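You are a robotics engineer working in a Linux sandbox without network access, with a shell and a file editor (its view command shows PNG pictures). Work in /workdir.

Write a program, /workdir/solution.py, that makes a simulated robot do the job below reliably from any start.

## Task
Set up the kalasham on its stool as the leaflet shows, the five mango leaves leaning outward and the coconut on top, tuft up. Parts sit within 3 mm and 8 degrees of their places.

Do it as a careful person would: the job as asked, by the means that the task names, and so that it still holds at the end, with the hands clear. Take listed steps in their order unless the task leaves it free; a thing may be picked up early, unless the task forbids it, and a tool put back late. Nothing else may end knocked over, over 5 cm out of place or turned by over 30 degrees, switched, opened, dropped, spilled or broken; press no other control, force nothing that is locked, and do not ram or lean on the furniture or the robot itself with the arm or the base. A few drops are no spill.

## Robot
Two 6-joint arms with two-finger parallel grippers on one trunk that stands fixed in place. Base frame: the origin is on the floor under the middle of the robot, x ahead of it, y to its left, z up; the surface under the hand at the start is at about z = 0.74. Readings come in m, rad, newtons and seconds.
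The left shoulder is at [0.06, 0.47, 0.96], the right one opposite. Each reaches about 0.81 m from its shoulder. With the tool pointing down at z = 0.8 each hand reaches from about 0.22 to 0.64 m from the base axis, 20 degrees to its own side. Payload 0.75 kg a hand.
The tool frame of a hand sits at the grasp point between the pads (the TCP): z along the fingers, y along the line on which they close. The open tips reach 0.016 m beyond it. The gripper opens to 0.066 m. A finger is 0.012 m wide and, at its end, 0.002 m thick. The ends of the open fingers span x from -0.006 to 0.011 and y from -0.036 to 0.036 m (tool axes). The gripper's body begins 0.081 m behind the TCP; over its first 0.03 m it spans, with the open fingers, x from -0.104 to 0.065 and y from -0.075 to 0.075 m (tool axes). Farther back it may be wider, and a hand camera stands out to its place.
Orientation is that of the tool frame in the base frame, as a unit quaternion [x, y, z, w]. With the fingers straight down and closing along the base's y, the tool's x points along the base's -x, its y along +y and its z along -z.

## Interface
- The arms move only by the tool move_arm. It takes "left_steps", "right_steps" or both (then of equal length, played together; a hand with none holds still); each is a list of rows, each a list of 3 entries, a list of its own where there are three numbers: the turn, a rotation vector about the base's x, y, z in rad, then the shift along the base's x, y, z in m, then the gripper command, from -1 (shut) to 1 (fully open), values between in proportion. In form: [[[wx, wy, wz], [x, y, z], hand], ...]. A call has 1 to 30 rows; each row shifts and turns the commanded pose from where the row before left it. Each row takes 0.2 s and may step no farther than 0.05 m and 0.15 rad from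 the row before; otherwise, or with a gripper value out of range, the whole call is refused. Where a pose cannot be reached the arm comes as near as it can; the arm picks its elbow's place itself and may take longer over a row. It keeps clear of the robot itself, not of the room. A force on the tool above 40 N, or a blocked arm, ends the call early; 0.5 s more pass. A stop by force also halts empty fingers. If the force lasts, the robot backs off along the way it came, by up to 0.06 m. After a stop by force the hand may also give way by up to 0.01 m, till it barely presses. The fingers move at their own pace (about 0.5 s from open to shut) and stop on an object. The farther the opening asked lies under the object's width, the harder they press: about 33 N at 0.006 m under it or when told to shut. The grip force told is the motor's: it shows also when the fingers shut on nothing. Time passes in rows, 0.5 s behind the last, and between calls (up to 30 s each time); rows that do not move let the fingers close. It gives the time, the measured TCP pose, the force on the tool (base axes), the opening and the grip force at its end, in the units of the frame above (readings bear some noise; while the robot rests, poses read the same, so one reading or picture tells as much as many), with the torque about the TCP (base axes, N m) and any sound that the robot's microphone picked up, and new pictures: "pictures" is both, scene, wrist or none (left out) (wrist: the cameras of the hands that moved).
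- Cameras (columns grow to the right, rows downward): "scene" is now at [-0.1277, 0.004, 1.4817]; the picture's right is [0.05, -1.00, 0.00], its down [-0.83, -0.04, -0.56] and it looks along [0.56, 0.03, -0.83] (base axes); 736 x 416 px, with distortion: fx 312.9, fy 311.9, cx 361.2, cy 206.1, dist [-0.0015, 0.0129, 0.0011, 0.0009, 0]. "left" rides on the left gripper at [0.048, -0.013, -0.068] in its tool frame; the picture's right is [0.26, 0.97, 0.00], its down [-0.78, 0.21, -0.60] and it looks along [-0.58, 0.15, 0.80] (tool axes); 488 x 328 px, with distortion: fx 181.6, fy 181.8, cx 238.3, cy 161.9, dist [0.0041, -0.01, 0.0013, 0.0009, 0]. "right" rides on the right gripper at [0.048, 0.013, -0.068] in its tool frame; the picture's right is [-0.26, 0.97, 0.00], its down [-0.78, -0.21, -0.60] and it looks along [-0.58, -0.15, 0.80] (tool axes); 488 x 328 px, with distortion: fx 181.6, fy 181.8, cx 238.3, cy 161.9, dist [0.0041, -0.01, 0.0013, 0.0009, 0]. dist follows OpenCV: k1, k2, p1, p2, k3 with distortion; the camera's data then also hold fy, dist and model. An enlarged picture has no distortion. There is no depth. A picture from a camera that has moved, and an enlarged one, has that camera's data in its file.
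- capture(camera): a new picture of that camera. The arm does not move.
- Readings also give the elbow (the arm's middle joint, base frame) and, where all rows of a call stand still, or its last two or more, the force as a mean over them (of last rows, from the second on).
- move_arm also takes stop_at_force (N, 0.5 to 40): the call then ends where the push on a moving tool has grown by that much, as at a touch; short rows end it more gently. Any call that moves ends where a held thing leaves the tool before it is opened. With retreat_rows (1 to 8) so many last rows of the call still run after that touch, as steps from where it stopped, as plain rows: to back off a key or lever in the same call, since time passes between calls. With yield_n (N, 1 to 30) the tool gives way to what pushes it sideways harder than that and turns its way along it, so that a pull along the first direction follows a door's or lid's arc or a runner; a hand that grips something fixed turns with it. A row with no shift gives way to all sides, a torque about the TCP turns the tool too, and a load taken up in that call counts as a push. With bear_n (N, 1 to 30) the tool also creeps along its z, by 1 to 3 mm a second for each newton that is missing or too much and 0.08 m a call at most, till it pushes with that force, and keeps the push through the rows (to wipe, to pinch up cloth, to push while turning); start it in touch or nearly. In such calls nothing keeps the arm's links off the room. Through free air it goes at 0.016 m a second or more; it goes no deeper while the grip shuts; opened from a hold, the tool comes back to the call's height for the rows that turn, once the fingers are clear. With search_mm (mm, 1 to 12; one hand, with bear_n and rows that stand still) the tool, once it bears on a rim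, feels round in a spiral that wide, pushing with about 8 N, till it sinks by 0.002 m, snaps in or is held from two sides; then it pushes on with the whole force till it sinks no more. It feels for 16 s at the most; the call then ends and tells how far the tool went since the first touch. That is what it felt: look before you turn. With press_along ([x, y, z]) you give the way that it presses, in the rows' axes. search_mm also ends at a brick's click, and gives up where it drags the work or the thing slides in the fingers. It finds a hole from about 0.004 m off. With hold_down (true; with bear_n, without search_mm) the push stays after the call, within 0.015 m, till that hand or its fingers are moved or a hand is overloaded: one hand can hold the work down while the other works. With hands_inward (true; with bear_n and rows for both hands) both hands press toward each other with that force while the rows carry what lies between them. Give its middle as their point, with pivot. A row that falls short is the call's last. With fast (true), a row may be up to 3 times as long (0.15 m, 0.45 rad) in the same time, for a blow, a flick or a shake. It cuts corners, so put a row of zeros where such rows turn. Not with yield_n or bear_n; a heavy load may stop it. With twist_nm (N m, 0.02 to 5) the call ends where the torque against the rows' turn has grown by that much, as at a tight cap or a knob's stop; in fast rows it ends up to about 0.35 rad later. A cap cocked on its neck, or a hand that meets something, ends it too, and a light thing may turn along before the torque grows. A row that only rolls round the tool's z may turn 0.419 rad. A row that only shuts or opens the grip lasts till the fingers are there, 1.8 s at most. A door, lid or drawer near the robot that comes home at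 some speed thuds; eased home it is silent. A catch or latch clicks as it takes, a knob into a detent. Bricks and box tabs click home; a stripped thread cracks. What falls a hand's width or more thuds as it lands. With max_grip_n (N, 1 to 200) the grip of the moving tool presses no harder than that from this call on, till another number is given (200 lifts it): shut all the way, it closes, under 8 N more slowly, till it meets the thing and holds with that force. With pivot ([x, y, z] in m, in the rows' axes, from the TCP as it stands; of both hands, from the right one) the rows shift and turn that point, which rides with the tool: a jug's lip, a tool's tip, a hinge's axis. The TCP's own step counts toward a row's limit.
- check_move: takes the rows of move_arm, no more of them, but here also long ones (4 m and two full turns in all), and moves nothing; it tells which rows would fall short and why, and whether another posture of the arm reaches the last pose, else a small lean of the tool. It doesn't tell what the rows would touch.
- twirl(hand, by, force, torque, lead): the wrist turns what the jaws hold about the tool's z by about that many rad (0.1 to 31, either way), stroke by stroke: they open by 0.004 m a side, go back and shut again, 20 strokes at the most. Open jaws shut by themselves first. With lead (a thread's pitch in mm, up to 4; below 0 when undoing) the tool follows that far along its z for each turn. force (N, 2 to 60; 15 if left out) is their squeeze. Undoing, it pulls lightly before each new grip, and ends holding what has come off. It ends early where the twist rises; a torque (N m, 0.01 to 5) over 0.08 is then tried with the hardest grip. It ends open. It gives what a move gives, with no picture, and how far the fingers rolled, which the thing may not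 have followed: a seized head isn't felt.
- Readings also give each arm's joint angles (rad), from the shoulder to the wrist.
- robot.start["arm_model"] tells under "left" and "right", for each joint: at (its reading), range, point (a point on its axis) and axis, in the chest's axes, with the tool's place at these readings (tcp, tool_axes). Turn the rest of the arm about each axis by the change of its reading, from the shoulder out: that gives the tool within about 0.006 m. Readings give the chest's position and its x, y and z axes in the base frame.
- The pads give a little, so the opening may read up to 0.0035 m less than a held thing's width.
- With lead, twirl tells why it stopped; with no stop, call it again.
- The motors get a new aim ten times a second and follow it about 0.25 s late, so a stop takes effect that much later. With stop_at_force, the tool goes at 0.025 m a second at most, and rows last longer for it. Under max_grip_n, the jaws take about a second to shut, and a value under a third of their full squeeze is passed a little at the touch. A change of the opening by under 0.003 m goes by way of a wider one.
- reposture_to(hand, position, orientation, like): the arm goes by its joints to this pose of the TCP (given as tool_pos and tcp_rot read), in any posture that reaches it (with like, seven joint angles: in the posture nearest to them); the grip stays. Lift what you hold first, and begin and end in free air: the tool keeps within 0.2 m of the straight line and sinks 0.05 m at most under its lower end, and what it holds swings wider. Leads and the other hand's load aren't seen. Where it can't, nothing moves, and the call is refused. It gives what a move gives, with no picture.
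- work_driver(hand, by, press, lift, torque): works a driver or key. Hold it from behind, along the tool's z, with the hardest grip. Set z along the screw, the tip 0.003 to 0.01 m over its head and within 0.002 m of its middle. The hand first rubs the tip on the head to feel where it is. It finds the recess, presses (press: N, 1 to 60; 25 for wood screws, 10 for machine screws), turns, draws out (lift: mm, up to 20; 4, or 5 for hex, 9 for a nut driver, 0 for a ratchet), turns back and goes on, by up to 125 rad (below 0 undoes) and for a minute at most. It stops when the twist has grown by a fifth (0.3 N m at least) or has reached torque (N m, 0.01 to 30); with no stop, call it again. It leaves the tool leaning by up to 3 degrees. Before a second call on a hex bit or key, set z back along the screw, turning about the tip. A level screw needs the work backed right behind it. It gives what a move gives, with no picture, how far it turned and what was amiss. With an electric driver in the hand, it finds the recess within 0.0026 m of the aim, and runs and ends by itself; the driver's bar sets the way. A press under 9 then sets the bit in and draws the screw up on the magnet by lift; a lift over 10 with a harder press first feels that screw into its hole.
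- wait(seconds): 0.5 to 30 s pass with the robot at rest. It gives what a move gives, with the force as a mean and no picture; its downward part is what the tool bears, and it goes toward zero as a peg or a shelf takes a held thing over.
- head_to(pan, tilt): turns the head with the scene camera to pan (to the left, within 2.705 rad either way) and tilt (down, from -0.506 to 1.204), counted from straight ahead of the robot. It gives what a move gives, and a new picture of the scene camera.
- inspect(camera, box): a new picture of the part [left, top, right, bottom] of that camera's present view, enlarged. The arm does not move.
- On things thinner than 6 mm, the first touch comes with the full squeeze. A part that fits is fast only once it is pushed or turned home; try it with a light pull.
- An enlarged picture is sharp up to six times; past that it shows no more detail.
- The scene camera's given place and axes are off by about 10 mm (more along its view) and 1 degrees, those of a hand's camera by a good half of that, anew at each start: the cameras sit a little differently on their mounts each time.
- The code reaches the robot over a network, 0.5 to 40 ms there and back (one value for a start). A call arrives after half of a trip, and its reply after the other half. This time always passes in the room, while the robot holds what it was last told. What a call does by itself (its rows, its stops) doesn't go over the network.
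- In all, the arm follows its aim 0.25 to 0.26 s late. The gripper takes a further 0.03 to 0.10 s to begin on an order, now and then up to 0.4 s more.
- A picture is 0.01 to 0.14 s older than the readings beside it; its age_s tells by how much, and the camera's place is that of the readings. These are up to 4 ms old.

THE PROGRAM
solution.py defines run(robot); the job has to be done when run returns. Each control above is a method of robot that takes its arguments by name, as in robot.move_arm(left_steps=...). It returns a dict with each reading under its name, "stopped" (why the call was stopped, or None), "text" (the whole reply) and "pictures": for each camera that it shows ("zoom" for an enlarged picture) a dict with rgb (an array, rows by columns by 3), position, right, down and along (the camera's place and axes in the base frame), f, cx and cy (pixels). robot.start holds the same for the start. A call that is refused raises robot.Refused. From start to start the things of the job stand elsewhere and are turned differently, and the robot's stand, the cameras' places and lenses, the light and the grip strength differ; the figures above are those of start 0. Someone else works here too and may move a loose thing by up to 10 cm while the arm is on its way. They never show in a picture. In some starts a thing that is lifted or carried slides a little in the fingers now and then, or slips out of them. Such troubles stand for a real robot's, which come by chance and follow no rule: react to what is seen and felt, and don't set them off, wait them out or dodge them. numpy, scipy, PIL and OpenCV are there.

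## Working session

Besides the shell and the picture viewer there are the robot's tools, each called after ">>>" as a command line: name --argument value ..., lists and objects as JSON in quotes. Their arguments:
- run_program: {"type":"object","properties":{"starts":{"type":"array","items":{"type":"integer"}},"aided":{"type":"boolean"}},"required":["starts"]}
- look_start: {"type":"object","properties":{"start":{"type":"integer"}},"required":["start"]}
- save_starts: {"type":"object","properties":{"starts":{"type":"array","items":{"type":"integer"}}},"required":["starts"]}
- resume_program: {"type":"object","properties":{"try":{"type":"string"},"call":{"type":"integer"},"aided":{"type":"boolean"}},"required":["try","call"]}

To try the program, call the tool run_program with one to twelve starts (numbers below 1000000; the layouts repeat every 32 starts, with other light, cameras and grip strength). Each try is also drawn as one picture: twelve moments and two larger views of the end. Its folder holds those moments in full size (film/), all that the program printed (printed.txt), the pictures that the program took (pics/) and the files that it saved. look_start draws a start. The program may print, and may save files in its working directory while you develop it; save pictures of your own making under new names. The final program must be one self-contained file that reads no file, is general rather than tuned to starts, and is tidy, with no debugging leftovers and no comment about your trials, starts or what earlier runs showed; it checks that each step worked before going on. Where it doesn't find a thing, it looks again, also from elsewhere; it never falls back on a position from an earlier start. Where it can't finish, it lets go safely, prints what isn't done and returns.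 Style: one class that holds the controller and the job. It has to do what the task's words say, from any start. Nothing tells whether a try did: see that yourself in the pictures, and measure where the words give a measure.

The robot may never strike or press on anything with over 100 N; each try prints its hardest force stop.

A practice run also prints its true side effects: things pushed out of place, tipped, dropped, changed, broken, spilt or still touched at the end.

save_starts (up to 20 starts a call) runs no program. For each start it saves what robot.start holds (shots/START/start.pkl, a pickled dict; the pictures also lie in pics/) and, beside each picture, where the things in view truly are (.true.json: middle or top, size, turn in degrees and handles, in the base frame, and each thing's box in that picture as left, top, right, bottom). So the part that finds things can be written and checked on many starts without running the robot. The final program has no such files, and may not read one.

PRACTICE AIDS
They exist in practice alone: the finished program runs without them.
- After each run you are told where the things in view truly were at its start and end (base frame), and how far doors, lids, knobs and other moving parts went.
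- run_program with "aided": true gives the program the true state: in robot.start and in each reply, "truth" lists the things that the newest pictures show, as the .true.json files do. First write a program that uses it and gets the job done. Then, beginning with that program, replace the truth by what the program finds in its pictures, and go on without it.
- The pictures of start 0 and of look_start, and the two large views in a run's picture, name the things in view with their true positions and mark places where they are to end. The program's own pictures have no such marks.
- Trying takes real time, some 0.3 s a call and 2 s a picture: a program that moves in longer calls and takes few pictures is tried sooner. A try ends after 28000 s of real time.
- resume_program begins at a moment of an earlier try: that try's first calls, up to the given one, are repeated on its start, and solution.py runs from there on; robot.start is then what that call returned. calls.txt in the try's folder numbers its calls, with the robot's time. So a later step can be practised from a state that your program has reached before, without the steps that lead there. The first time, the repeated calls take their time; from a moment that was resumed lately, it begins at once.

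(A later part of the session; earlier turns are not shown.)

```bash
cd /workdir; ls; ls src dev; wc -l src/*; cat dev/build.sh
```

```text
dev
pics
runs
shots
solution.py
src
start0
dev:
a4.py
base.py
brief.sh
build.sh
c1.pkl
c1.py
c2.py
c3.py
c4.pkl
c4.py
c5.py
c6.py
c7.py
cal.pkl
cal0.py
cal1.py
cal2.py
cal3.py
cal4.py
cal5.py
dots.py
dry.py
e1.py
e2.py
e3.py
e4.py
e5.py
ed.py
f1.py
f2.py
f3.py
fake.py
fits.py
g1.py
g2.py
g3.py
g4.py
g5.py
g6.py
geo.pkl
geo0.py
grip.pkl
log.sh
mont.py
off.py
p1.py
p2.py
rec.py
refit.py
s1.py
s2.py
s3.py
snap.py
surv.pkl
t1.py
t2.py
t3.py
t4.py
t5.py
tools.py
w1.py
worlds.pkl

src:
a_math.py
b_arm.py
c_solids.py
d_vision.py
e_dots.py
f_find.py
g_grasps.py
m_core.py
n_route.py
o_calib.py
p_look.py
q_plan.py
r_skills.py
t_job.py
z_run.py
   120 src/a_math.py
    70 src/b_arm.py
   352 src/c_solids.py
   246 src/d_vision.py
   111 src/e_dots.py
   265 src/f_find.py
   152 src/g_grasps.py
   179 src/m_core.py
   125 src/n_route.py
    56 src/o_calib.py
   200 src/p_look.py
   138 src/q_plan.py
   301 src/r_skills.py
   142 src/t_job.py
     6 src/z_run.py
  2463 total
#!/bin/sh
# usage: dev/build.sh [experiment]   (no argument: the final program)
cd /workdir
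if [ -n "$1" ]; then cat src/[a-y]_*.py dev/rec.py dev/$1.py > solution.py; else cat src/[a-z]_*.py > solution.py; fi
python3 -c "compile(open('solution.py').read(),'solution.py','exec')"
```

```bash
cd /workdir; export OMP_NUM_THREADS=1 OPENBLAS_NUM_THREADS=1; dev/build.sh t1; time python3 dev/dry.py 7 2>&1 | tail -30
```

```text
7 The kalasham is set up.
7 done 10 clock 562 calls 413 cpu 71 pass 0 put 0
real	1m32.990s
user	1m14.491s
sys	0m1.148s
```

```bash
cd /workdir; cat src/a_math.py src/b_arm.py src/c_solids.py
```

```text
"""Sets up the kalasham on its stool: pot ring, pot, marigold ring, leaf collar, five leaves, coconut."""
from collections import namedtuple
from contextlib import suppress
from functools import cache

import cv2
import numpy as np
from scipy.interpolate import CubicSpline, PchipInterpolator
from scipy.ndimage import distance_transform_edt, gaussian_filter1d, maximum_filter1d
from scipy.optimize import least_squares
from scipy.spatial import ConvexHull, cKDTree
from scipy.spatial.transform import Rotation

MM = 0.001
DEG = np.pi / 180
EX, EY, UP = np.eye(3)


# ---------------------------------------------------------------- frames

def unit(v):
    v = np.asarray(v, float)
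    return v / np.maximum(length(v), 1e-12)[..., None]


def length(v):
    return np.sqrt(np.einsum('...i,...i', v, v))


def limited(v, most):
    return v * min(most / (length(v) + 1e-12), 1)


def rot(v):
    return cv2.Rodrigues(np.asarray(v, float))[0]


def spin(axis, a):
    """Rotations about a coordinate axis."""
    i, j = (axis + 1) % 3, (axis + 2) % 3
    R = np.zeros(np.shape(a) + (3, 3))
    R[..., axis, axis] = 1
    R[..., i, i] = R[..., j, j] = np.cos(a)
    R[..., j, i], R[..., i, j] = np.sin(a), -np.sin(a)
    return R


def rotvec(R):
    return Rotation.from_matrix(R).as_rotvec()


def angle(a, b):
    return np.arccos(np.clip((unit(a) * unit(b)).sum(-1), -1, 1))


def wrap(a, period=2 * np.pi):
    return (a + period / 2) % period - period / 2


def heading(a):
    return np.stack([np.cos(a), np.sin(a), 0 * a], -1)


def bearing(v):
    return np.arctan2(v[..., 1], v[..., 0])


def swing(a, b):
    """The shortest rotation that takes direction a to direction b."""
    return rot(unit(np.cross(a, b)) * angle(a, b))


def axes(z, y):
    """A rotation with the given z axis, its y axis as near to y as can be."""
    z = unit(z)
    x = unit(np.cross(y, z))
    return np.stack(np.broadcast_arrays(x, np.cross(z, x), z), -1)


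def frame(R=np.eye(3), p=(0, 0, 0)):
    T = np.zeros(np.broadcast_shapes(np.shape(R)[:-2], np.shape(p)[:-1]) + (4, 4))
    T[..., :3, :3], T[..., :3, 3], T[..., 3, 3] = R, p, 1
    return T


def inverse(T):
    R = np.swapaxes(T[..., :3, :3], -1, -2)
    return frame(R, -(R @ T[..., :3, 3:])[..., 0])


def carry(T, P):
    """Points of a frame in its parent; several frames give several sets of points."""
    P = np.asarray(P, float)
    origin = T[..., :3, 3] if P.ndim == 1 else T[..., None, :3, 3]
    return P @ np.swapaxes(T[..., :3, :3], -1, -2) + origin


def into(T, P):
    return carry(inverse(T), P)


def shifted(T, d):
    return frame(T[..., :3, :3], T[..., :3, 3] + d)


def turned(T, w, about):
    R = rot(w)
    return frame(R @ T[:3, :3], about + R @ (T[:3, 3] - about))


def combinations(*choices):
    """Every combination of the choices, as one flat array for each."""
    return [column.ravel() for column in np.meshgrid(*choices, indexing='ij')]


def gap(A, B):
    """Distance and angle between two frames."""
    return length(A[:3, 3] - B[:3, 3]), length(rotvec(A[:3, :3] @ B[:3, :3].T))


# ---------------------------------------------------------------- arms
# Postures are six motor angles: waist, shoulder, elbow, forearm roll, wrist pitch, wrist roll. An arm is
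# a dict of its dimensions; its "errors" say how the real one differs from the one that the readings assume.

HANDS = ('left', 'right')
SIDE = {'left': 1.0, 'right': -1.0}
OTHER = {'left': 'right', 'right': 'left'}
LOWEST = np.array([-2.0, -1.2, 0.42, -2.95, 0.22, -2.95])
HIGHEST = np.array([2.0, 1.17, 2.85, 2.95, 2.1, 2.95])
WRIST_TO_TCP = 0.1997
FLANGE = np.array([[0, 0, 1.0], [0, 1, 0], [-1, 0, 0]])
# Expected size of the errors: joint zeros, shoulder place, link lengths, camera shift, camera turn.
ERROR_SPREAD = np.r_[[0.015] * 3, [0.05] * 3, [4 * MM] * 3, [2 * MM] * 3, [6 * MM] * 3, [0.01] * 3]
# How far the soft joints trail their aim, give way per metre of lever, and must move to slide again.
FRICTION = np.array([4.5, 12, 5, 2, 2, 4]) / 1000
SAG = np.array([0, 50, 25, 120, 50, 0]) / 1000
RUN_UP = np.array([10, 16, 16, 30, 26, 30]) / 1000


def make_arm(hand, mount, errors=np.zeros(len(ERROR_SPREAD))):
    return dict(zero=errors[:6], shoulder=np.array([0.06, 0.47 * SIDE[hand], 0.96]) + errors[6:9],
                links=np.array([0.06, 0.3, 0.3]) + errors[9:12],
                mount=frame(rot(errors[15:18]) @ mount[:3, :3], mount[:3, 3] + errors[12:15]))


def linkage(arm, q):
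    """Tool frames and elbow places for postures."""
    q = np.asarray(q, float) + arm['zero']
    ahead, upper, fore = arm['links']
    waist = spin(2, q[..., 0])
    elbow = arm['shoulder'] + waist @ spin(1, q[..., 1]) @ np.array([ahead, 0, upper])
    forearm = waist @ spin(1, q[..., 1] + q[..., 2] - np.pi / 2)
    hand = forearm @ spin(0, q[..., 3]) @ spin(1, q[..., 4]) @ spin(0, q[..., 5])
    return frame(hand @ FLANGE, elbow + forearm[..., 0] * fore + hand[..., 0] * WRIST_TO_TCP), elbow


def postures(arm, T, flip=1.0):
    """Postures for tool frames, elbow up; a frame out of reach gives a straight elbow."""
    ahead, upper, fore = arm['links']
    long, bend = np.hypot(ahead, upper), np.arctan2(ahead, upper)
    wrist = T[..., :3, 3] - T[..., :3, 2] * WRIST_TO_TCP - arm['shoulder']
    waist = np.arctan2(wrist[..., 1], wrist[..., 0])
    fold = np.arccos(np.clip((length(wrist) ** 2 - long ** 2 - fore ** 2) / (2 * long * fore), -1, 1))
    shoulder = (np.arctan2(length(wrist[..., :2]), wrist[..., 2]) - bend
                - np.arctan2(fore * np.sin(fold), long + fore * np.cos(fold)))
    M = spin(1, np.pi / 2 - shoulder - fold - bend) @ spin(2, -waist) @ T[..., :3, :3] @ FLANGE.T
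    return np.stack([waist, shoulder, fold + bend, np.arctan2(flip * M[..., 1, 0], -flip * M[..., 2, 0]),
                     flip * np.arccos(np.clip(M[..., 0, 0], -1, 1)),
                     np.arctan2(flip * M[..., 0, 1], flip * M[..., 0, 2])], -1) - arm['zero']


def levers(arm, q, point):
    """How fast each joint raises a point of the tool."""
    return (carry(linkage(arm, q + 1e-4 * np.eye(6))[0], point) - carry(linkage(arm, q)[0], point))[:, 2] / 1e-4


def slack(q):
    """How far postures stay inside the working range of the joints (below 0: outside)."""
    return np.minimum(q - LOWEST, HIGHEST - q).min(-1)


def rest_posture(hand):
    return np.array([-0.1 * SIDE[hand], -0.3, 1.6, 0, 1.6, 0])


def travel(a, b):
    """A measure of the way between postures, about in metres."""
    return length((a - b) * [0.5, 0.5, 0.35, 0.12, 0.2, 0.08])


# ---------------------------------------------------------------- solids
# A solid is a dict: "distance" (signed, from points in its frame), "edges" (what an eye at a given
# place sees of it: points, tangents and kinds), "skin" (points on it), "middle", "reach" and
# maybe "rough" (how far its outline strays).

PLAIN, GREEN, VEIN = 0, 1, 2
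TABLE, FELT = 0.74, 0.749
EMPTY, WIDEST = 0.0004, 0.066
WORK_AREA = np.array([(x, y, z) for x in (0.19, 0.88) for y in (-0.58, 0.58) for z in (TABLE, 0.88)])


def box_distance(P, middle, half):
    d = np.abs(P - middle) - half
    return length(np.maximum(d, 0)) + np.minimum(np.maximum(np.maximum(d[..., 0], d[..., 1]), d[..., 2]), 0)


def box_skin(middle, half, pitch):
    grid = np.meshgrid(*[np.linspace(-h, h, int(2 * h / pitch) + 2) for h in half], indexing='ij')
    P = np.stack(grid, -1).reshape(-1, 3)
    return P[(np.abs(P) > np.array(half) - 1e-9).any(1)] + middle


def resample(line, count):
    line = np.asarray(line, float)
    s = np.r_[0, np.cumsum(length(np.diff(line, axis=0)))]
    return np.column_stack([np.interp(np.linspace(0, s[-1], count), s, c) for c in line.T])


def stroke(line, count, kind=PLAIN):
    """Edge samples along a polyline, without its very ends."""
    P = resample(line, count + 1)
    return (P[1:] + P[:-1]) / 2, unit(P[1:] - P[:-1]), np.full(count, kind)


def circle(radius, z, count=48, middle=(0, 0, 0)):
    a = np.arange(count) * 2 * np.pi / count
    return radius * heading(a) + z * UP + middle, heading(a + np.pi / 2), np.full(count, PLAIN)


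def joined(strokes):
    return tuple(np.concatenate(part) for part in zip(*strokes))


def solid(distance, edges, skin):
    middle = (skin.min(0) + skin.max(0)) / 2
    sparse = skin[np.unique(np.rint(skin / (9 * MM)) @ [1e6, 1e3, 1], return_index=True)[1]]
    return dict(distance=distance, edges=edges, skin=skin, sparse=sparse, middle=middle, reach=length(skin - middle).max(),
                corners=box_skin(middle, skin.max(0) - middle, 9.0))


def lathe(outline, creases, flanks):
    """A turned solid from its closed (r, z) outline, its sharp circles and its smooth outer flanks."""
    outline = np.array(outline, float)
    cell, low = 0.25 * MM, outline[:, 1].min() - 20 * MM
    size = ((outline.max(0) + 20 * MM - [0, low]) / cell).astype(int)
    mask = np.zeros(size[::-1], np.uint8)
    cv2.fillPoly(mask, [np.round((outline - [0, low]) / cell * 16).astype(np.int32)], 1, shift=4)
    table = (distance_transform_edt(1 - mask) - distance_transform_edt(mask) + mask) * cell

    def distance(P):
        at = np.stack([np.hypot(P[..., 0], P[..., 1]), P[..., 2] - low], -1) / cell
        inside = np.clip(at, 0, size - 1)
        i = np.rint(inside).astype(int)
        return table[i[..., 1], i[..., 0]] + length(at - inside) * cell * 0.7

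    fixed = [circle(r, z) for r, z in creases]
    sides = [stroke(np.array(line, float), 120)[:2] for line in flanks]

    def edges(eye):
        found = list(fixed)
        for P, T in sides:
            c = np.clip((P[:, 0] - T[:, 0] * (P[:, 1] - eye[2]) / T[:, 1]) / max(np.hypot(*eye[:2]), 1e-6), -1, 1)
            a = np.arccos(c)
            steps = np.hypot(length(np.diff(P, axis=0)), P[1:, 0] * np.diff(a)) * (np.abs(c[1:] + c[:-1]) < 2)
            s = np.r_[0, np.cumsum(steps)]
            r, z, tr, tz, a = (np.interp(np.arange(MM, s[-1], 2.7 * MM), s, x) for x in (*P.T, *T.T, a))
            for sign in (-1, 1):
                out = heading(bearing(eye) + sign * a)
                points = r[:, None] * out + z[:, None] * UP
                normal = tz[:, None] * out - tr[:, None] * UP
                found.append((points, unit(np.cross(normal, points - eye)), np.full(len(r), PLAIN)))
        return joined(found)

    ring = resample(np.vstack([outline, outline[:1]]), int(length(np.diff(outline, axis=0)).sum() / (5 * MM)) + 2)
    skin = np.vstack([circle(r, z, int(r * 2 * np.pi / (5 * MM)) + 1)[0] for r, z in ring])
    return solid(distance, edges, skin)


def smooth(points, count=40):
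    """A rounded curve through a few (r, z) points."""
    points = np.array(points, float)
    s = np.r_[0, np.cumsum(length(np.diff(points, axis=0)))]
    return CubicSpline(s, points)(np.linspace(0, s[-1], count))


def rectangle(half_x, half_y, z, counts, x=0.0):
    corners = np.array([[-1, -1], [1, -1], [1, 1], [-1, 1], [-1, -1]]) * [half_x, half_y] + [x, 0]
    return [stroke([[*a, z], [*b, z]], counts[i % 2]) for i, (a, b) in enumerate(zip(corners, corners[1:]))]


def make_collar(flange=52.5, under=16.0, deck=19.0, cup=(29.7, 26.4, 24.0), bore=(20.1, 14.0), spigot=22.6,
                at=44.45, half=(4.5, 7.2), top=33.0):
    outline = [(bore[0], 0), (spigot, 0), (spigot, under), (flange, under), (flange, deck), (cup[0], deck),
               (cup[0], cup[2]), (cup[1], cup[2]), bore]
    body = lathe(np.array(outline) * MM,
                 np.array([(flange, under), (flange, deck), (cup[0], cup[2]), (cup[1], cup[2]), (bore[0], 0),
                           (spigot, 0)]) * MM, [])
    turns = [rot(UP * k * 72 * DEG) for k in range(5)]
    middle, size = np.array([at, 0, (deck + top) / 2]) * MM, np.array([*half, (top - deck) / 2]) * MM
    lines = rectangle(*half, top, (4, 6), at)
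    lines += [stroke([(at + i * half[0], j * half[1], deck + 1), (at + i * half[0], j * half[1], top - 1)], 5)
              for i in (-1, 1) for j in (-1, 1)]
    P, T, kind = joined(lines)
    sockets = [(P @ R.T * MM, T @ R.T, kind) for R in turns]

    def distance(P):
        a = wrap(np.arctan2(P[..., 1], P[..., 0]), 72 * DEG)
        r = np.hypot(P[..., 0], P[..., 1])
        folded = np.stack([r * np.cos(a), r * np.sin(a), P[..., 2]], -1)
        return np.minimum(body['distance'](P), box_distance(folded, middle, size))

    skin = np.vstack([body['skin']] + [box_skin(middle, size, 5 * MM) @ R.T for R in turns])
    return solid(distance, lambda eye: joined([body['edges'](eye)] + sockets), skin)


def make_leaf(stem=(1.45, 4.1, 24.8), span=92.8, lean=(29.5, 44.7, 57.6), fold=(0.11, 0.45), vein=0.8,
              widths=(5.5, 9.45, 12.2, 15.75, 17.3, 16.1, 12.9, 7.9, 1.0)):
    """The stem stands on the origin along z; the blade leans toward x, its rims folded up a little."""
    s = np.linspace(0, 1, 161)
    tilt = np.polyval(np.polyfit([0, 0.5, 1], lean, 2), s) * DEG
    along = np.column_stack([np.sin(tilt), 0 * s, np.cos(tilt)])
    outward = np.cross(EY, along)
    spine = (stem[2] * UP + np.vstack([[0, 0, 0], np.cumsum(along[1:] + along[:-1], 0) * span / 320])) * MM
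    half = PchipInterpolator([0, 0.06, 0.125, 0.25, 0.4, 0.55, 0.7, 0.85, 1], widths)(s) * MM
    size = np.array([stem[0], stem[1], stem[2] / 2]) * MM
    grid = np.stack(np.meshgrid(*[np.arange(-40, 130) * MM] * 2, indexing='ij'), -1)
    nearest = cKDTree(spine[:, ::2]).query(grid)[1]

    def surface(i, y):
        return spine[i] + y[:, None] * EY - fold[0] * np.abs(y)[:, None] * outward[i]

    def distance(P):
        cell = np.clip(P[..., ::2] / MM + 40.5, 0, 169).astype(int)
        i = nearest[cell[..., 0], cell[..., 1]]
        d, y = P - spine[i], np.abs(P[..., 1])
        beside = np.maximum(y - half[i], np.abs((d * along[i]).sum(-1)) - 1.2 * MM)
        above = np.abs((d * outward[i]).sum(-1) + fold[0] * np.minimum(y, half[i])) - 0.9 * MM
        blade = np.hypot(np.maximum(above, 0), np.maximum(beside, 0)) + np.minimum(np.maximum(above, beside), 0)
        return np.minimum(blade, box_distance(P, size[2] * UP, size))

    def edges(eye):
        found = []
        i = np.arange(0, 161, 5)
        for side in (1, -1):
            rim = surface(i, side * half[i])
            normal = outward[i] + side * fold[0] * EY
            facing = np.sign(((rim - eye) * normal).sum(1))
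            flank = np.sign((rim - eye) @ EY * side)
            P, T, kind = stroke(rim + (facing * flank)[:, None] * normal * fold[1] * MM, 30, GREEN)
            found.append((P, T * (side * np.interp(np.linspace(0, 160, 30), i, facing))[:, None], kind))
        P, T, kind = stroke(spine[8:140] - vein * MM * outward[8:140], 16, VEIN)
        seen = (unit(eye - P) * np.cross(T, EY)).sum(1) > 0.25
        found.append((P[seen], T[seen], kind[seen]))
        near = np.sign(eye[:2] + 1e-9)
        for corner in (near * [1, -1], near * [-1, 1]):
            found.append(stroke([[*(corner * size[:2]), 3 * MM], [*(corner * size[:2]), 2 * size[2] - MM]], 14))
        foot = near[0] * np.sign(eye[2] + 1e-9) * size[0] * 0.5
        found.append(stroke([[foot, -size[1] * 0.7, 0], [foot, size[1] * 0.7, 0]], 4))
        return joined(found)

    rows = [(i, y) for i in range(0, 161, 5) for y in np.linspace(-half[i], half[i], int(half[i] / (1.5 * MM)) + 2)]
    blade = surface(*[np.array(column) for column in zip(*rows)])
    stalk = box_skin(size[2] * UP, size, 4 * MM)
    return dict(solid(distance, edges, np.vstack([blade, stalk])), spine=spine, along=along, half=half, blade=blade,
                stalk=stalk)


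def make_ring(outer=35.0, inner=30.0, half=11.0, bevel=1.2):
    """The origin is in its middle."""
    outline = [(inner, -half), (outer - bevel, -half), (outer, bevel - half), (outer, half - bevel), (outer - bevel, half),
               (inner, half)]
    creases = [(inner, -half), (inner, half), (outer, bevel - half), (outer, half - bevel)]
    return lathe(np.array(outline) * MM, np.array(creases) * MM, [np.array([(outer, 2 - half), (outer, half - 2)]) * MM])


def make_pot(foot=(26.0, 4.0), belly=(32.2, 39.8, 47.7, 49.9, 45.8, 36.9, 30.1), neck=(27.5, 27.5), lip=34.2,
             mouth=(31.05, 24.5, 91.7), top=99.0):
    side = smooth(np.column_stack([belly + neck, (5, 14, 28, 43, 58, 69, 75, 81, 89)]))
    outline = np.vstack([[(0, 0), (foot[0], 0), foot], side, [(lip, top), (mouth[0], top), mouth[1:], (mouth[1], 78),
                                                               (44, 50), (40, 22), (24, 5), (0, 5)]])
    return lathe(outline * MM, np.array([(lip, top), (mouth[0], top), mouth[1:]]) * MM, [side * MM])


def make_marigold(radius=43.8, tube=8.0):
    """The origin is in its middle."""
    a = np.linspace(-np.pi, np.pi, 61)
    shape = lathe(np.column_stack([radius + tube * np.cos(a), tube * np.sin(a)]) * MM, [], [])

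    def edges(eye):
        P, T, kind = circle(radius * MM, 0, 60)
        out = unit(np.cross(T, P - eye)) * tube * MM
        return joined([(P + out, T, kind), (P - out, T, kind)])

    return dict(shape, edges=edges, rough=0.9 * MM)


def make_coconut(body=(12.4, 24.4, 35.1, 40.9, 40.8, 35.3, 27.6, 17.6), tuft=(14.6, 14.0, 14.2, 13.4), top=136.0):
    side = smooth(np.column_stack([body + tuft, (0, 8, 21, 38, 53, 68, 81, 93, 103, 113, 123, top - 3)]), 60)
    outline = np.vstack([[(0, 0)], side, [(tuft[-1] - 4, top), (0, top)]])
    return dict(lathe(outline * MM, [], [side * MM]), rough=0.35 * MM)


def make_block(half, middle=(0, 0, 0), pitch=6 * MM):
    half, middle = np.array(half) * MM, np.array(middle) * MM
    lines = []
    for axis in range(3):
        for signs in ([1, 1], [1, -1], [-1, 1], [-1, -1]):
            ends = [middle + half * np.insert(signs, axis, end) for end in (-1, 1)]
            lines.append(stroke(ends, int(min(2 * half[axis] / pitch, 60)) + 1))
    lines = joined(lines)
    return solid(lambda P: box_distance(P, middle, half), lambda eye: lines, box_skin(middle, half, pitch))


def make_stool(side=144.0, slab=19.5, recess=35.6, depth=6.0):
    """The origin is in the middle of its top."""
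    top = make_block((side / 2, side / 2, slab / 2), (0, 0, -slab / 2))
    whole = make_block((side / 2, side / 2, 15), (0, 0, -15))
    lines = joined([top['edges'](None), circle(recess * MM, 0), circle(recess * MM, -depth * MM)])

    def distance(P):
        hollow = np.minimum(recess * MM - length(P[..., :2]), P[..., 2] + depth * MM)
        return np.maximum(whole['distance'](P), hollow)

    return solid(distance, lambda eye: lines, whole['skin'])


# The gripper's parts in the tool's frame, in mm. A finger's y counts from its pad.
FINGER = np.array([(x, y, z) for xs, ys, z in (((-3, 9), (0, 2), 16), ((-29, 35), (2, 25), -52), ((-30, 33), (2, 27), -81))
                   for x in xs for y in ys]) * MM
FINGER_FACES = np.unique(ConvexHull(FINGER).equations.round(6), axis=0)
HOUSING = np.array([((0, 0, -94), (24, 76, 13)), ((48, 0, -78), (17, 23, 13)), ((-65, 0, -124), (39, 24, 24)),
                    ((0, 0, -163), (34, 32, 58))]) * MM


def finger_distance(P, opening):
    P = np.stack([P[..., 0], np.abs(P[..., 1]) - opening / 2, P[..., 2]], -1)
    return (P @ FINGER_FACES[:, :3].T + FINGER_FACES[:, 3]).max(-1)


@cache
def finger_skin():
    """Points on a finger, close together at its tip."""
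    rows = []
    for z in 16 * MM - 97 * MM * np.linspace(0, 1, 17) ** 1.7:
        corners = np.column_stack([np.interp(-z, -FINGER[::4, 2], FINGER[k::4, axis]) for k in (0, 1, 3, 2, 0)
                                   for axis in range(3)]).reshape(5, 3)
        rows += [np.linspace(a, b, int(length(b - a) / (5 * MM - z / 10)) + 1, endpoint=False)
                 for a, b in zip(corners, corners[1:])]
    return np.vstack(rows)


def make_fingers(opening):
    skin = finger_skin() + EY * opening / 2
    return dict(solid(lambda P: finger_distance(P, opening), None, np.vstack([skin, skin * [1, -1, 1]])), halo=2 * MM)


@cache
def make_housing():
    return dict(solid(lambda P: np.min([box_distance(P, *box) for box in HOUSING], 0), None,
                      np.vstack([box_skin(*box, 15 * MM) for box in HOUSING])), halo=5 * MM)


@cache
def gripper_probes(size=16):
    """Bunches of points on the shut gripper, how each bunch moves as it opens, and the room each point should have."""
    def bunches(P):
        if len(P) <= size:
            return [np.resize(P, (size, 3))]
        P = P[np.argsort(P[:, np.ptp(P, axis=0).argmax()], kind='stable')]
        return bunches(P[:len(P) // 2]) + bunches(P[len(P) // 2:])

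    finger = np.array(bunches(finger_skin()))
    housing = np.vstack([bunches(box_skin(*box, 18 * MM)) for box in HOUSING])
    margin = np.interp(-finger[..., 2], [-16 * MM, 0, 70 * MM], [0, 0.7 * MM, 6 * MM])
    return (np.vstack([finger, finger * [1, -1, 1], housing]),
            np.repeat([EY / 2, -EY / 2, 0 * EY], [len(finger), len(finger), len(housing)], 0),
            np.vstack([margin, margin, np.full(housing.shape[:2], 9 * MM)]))


def gripper_room(T, opening, things, cap=14 * MM):
    """For each tool frame, the room that the gripper has beyond what it should have, up to cap."""
    P, moves, margin = gripper_probes()
    apart = np.multiply.outer(np.broadcast_to(opening, len(T)), moves)
    middles = P.mean(1)
    extent = (length(P - middles[:, None]) + margin).max(1)
    at_middles = room(carry(T, middles + apart), things, cap + extent.max())
    free = np.minimum(at_middles.min(1) - margin.mean(1)[at_middles.argmin(1)], cap)
    i, j = np.nonzero((at_middles - extent < free[:, None]) & (free[:, None] > -6 * MM))
    closer = room(carry(T[i], P[j] + apart[i, j][:, None]), things, cap + margin.max()) - margin[j]
    np.minimum.at(free, i, closer.min(1))
    return free


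def make_limb(a, b, radius=36 * MM):
    def distance(P):
        share = np.clip((P - a) @ (b - a) / length(b - a) ** 2, 0, 1)
        return length(P - a - share[..., None] * (b - a)) - radius

    corners = box_skin(0, np.full(3, radius), 1)
    return dict(solid(distance, None, np.vstack([a + corners, b + corners])), halo=5 * MM)


def make_shapes():
    return dict(
        ring=make_ring(), pot=make_pot(), marigold=make_marigold(), collar=make_collar(), leaf=make_leaf(),
        coconut=make_coconut(), stool=make_stool(),
        table=make_block((500, 620, 50), (275, 0, -59), 0.5), wall=make_block((1000, 50, 900), (0, -652, 0), 0.5),
        board=make_block((160, 390, 4.5), (0, 0, -4.5), 12 * MM), rack=make_block((15, 122, 8.5), (20, -260, 8.5)),
        stand=make_ring(34.0, 26.0, 9.0), leaflet=dict(make_block((3, 210, 149), (3, 0, 149), 12 * MM), page=True),
        trunk=make_block((150, 600, 440), (0, 0, 440), 0.5))


def room(P, things, cap=30 * MM):
    """Distance from each point to the nearest of the things (solid, frame); farther than cap counts as cap."""
    flat = P.reshape(-1, 3)
    columns, out = np.ascontiguousarray(flat.T), np.full(len(flat), cap)
    least, most = columns.min(1, initial=9), columns.max(1, initial=-9)
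    for shape, T in things:
        corners = carry(T, shape['corners'])
        low, high = corners.min(0) - cap, corners.max(0) + cap
        if (low > most).any() or (high < least).any():
            continue
        near = np.flatnonzero(((columns > low[:, None]) & (columns < high[:, None])).all(0))
        if len(near):
            out[near] = np.minimum(out[near], shape['distance']((flat.take(near, 0) - T[:3, 3]) @ T[:3, :3]))
    return out.reshape(P.shape[:-1])


def lowered(shape, T, way, things, start=25 * MM):
    """The frame moved along a downward way, from a little above, until the solid rests on one of the things."""
    P = carry(T, shape['skin'])
    P = P[P[:, 2] < P[:, 2].min() + 25 * MM]
    way = way / max(-way[2], 0.3)
    steps = np.arange(-start, 2 * start, 3 * MM)
    gaps = room(P[::len(P) // 200 + 1] + steps[:, None, None] * way, things, 6 * MM).min(1)
    free = np.flatnonzero((gaps[:-1] > 0) & (gaps[1:] <= 0))
    if not len(free):
        return T
    i = free[np.abs(steps[free]).argmin()]
    return shifted(T, (steps[i] + 3 * MM * gaps[i] / (gaps[i] - gaps[i + 1])) * way)
```

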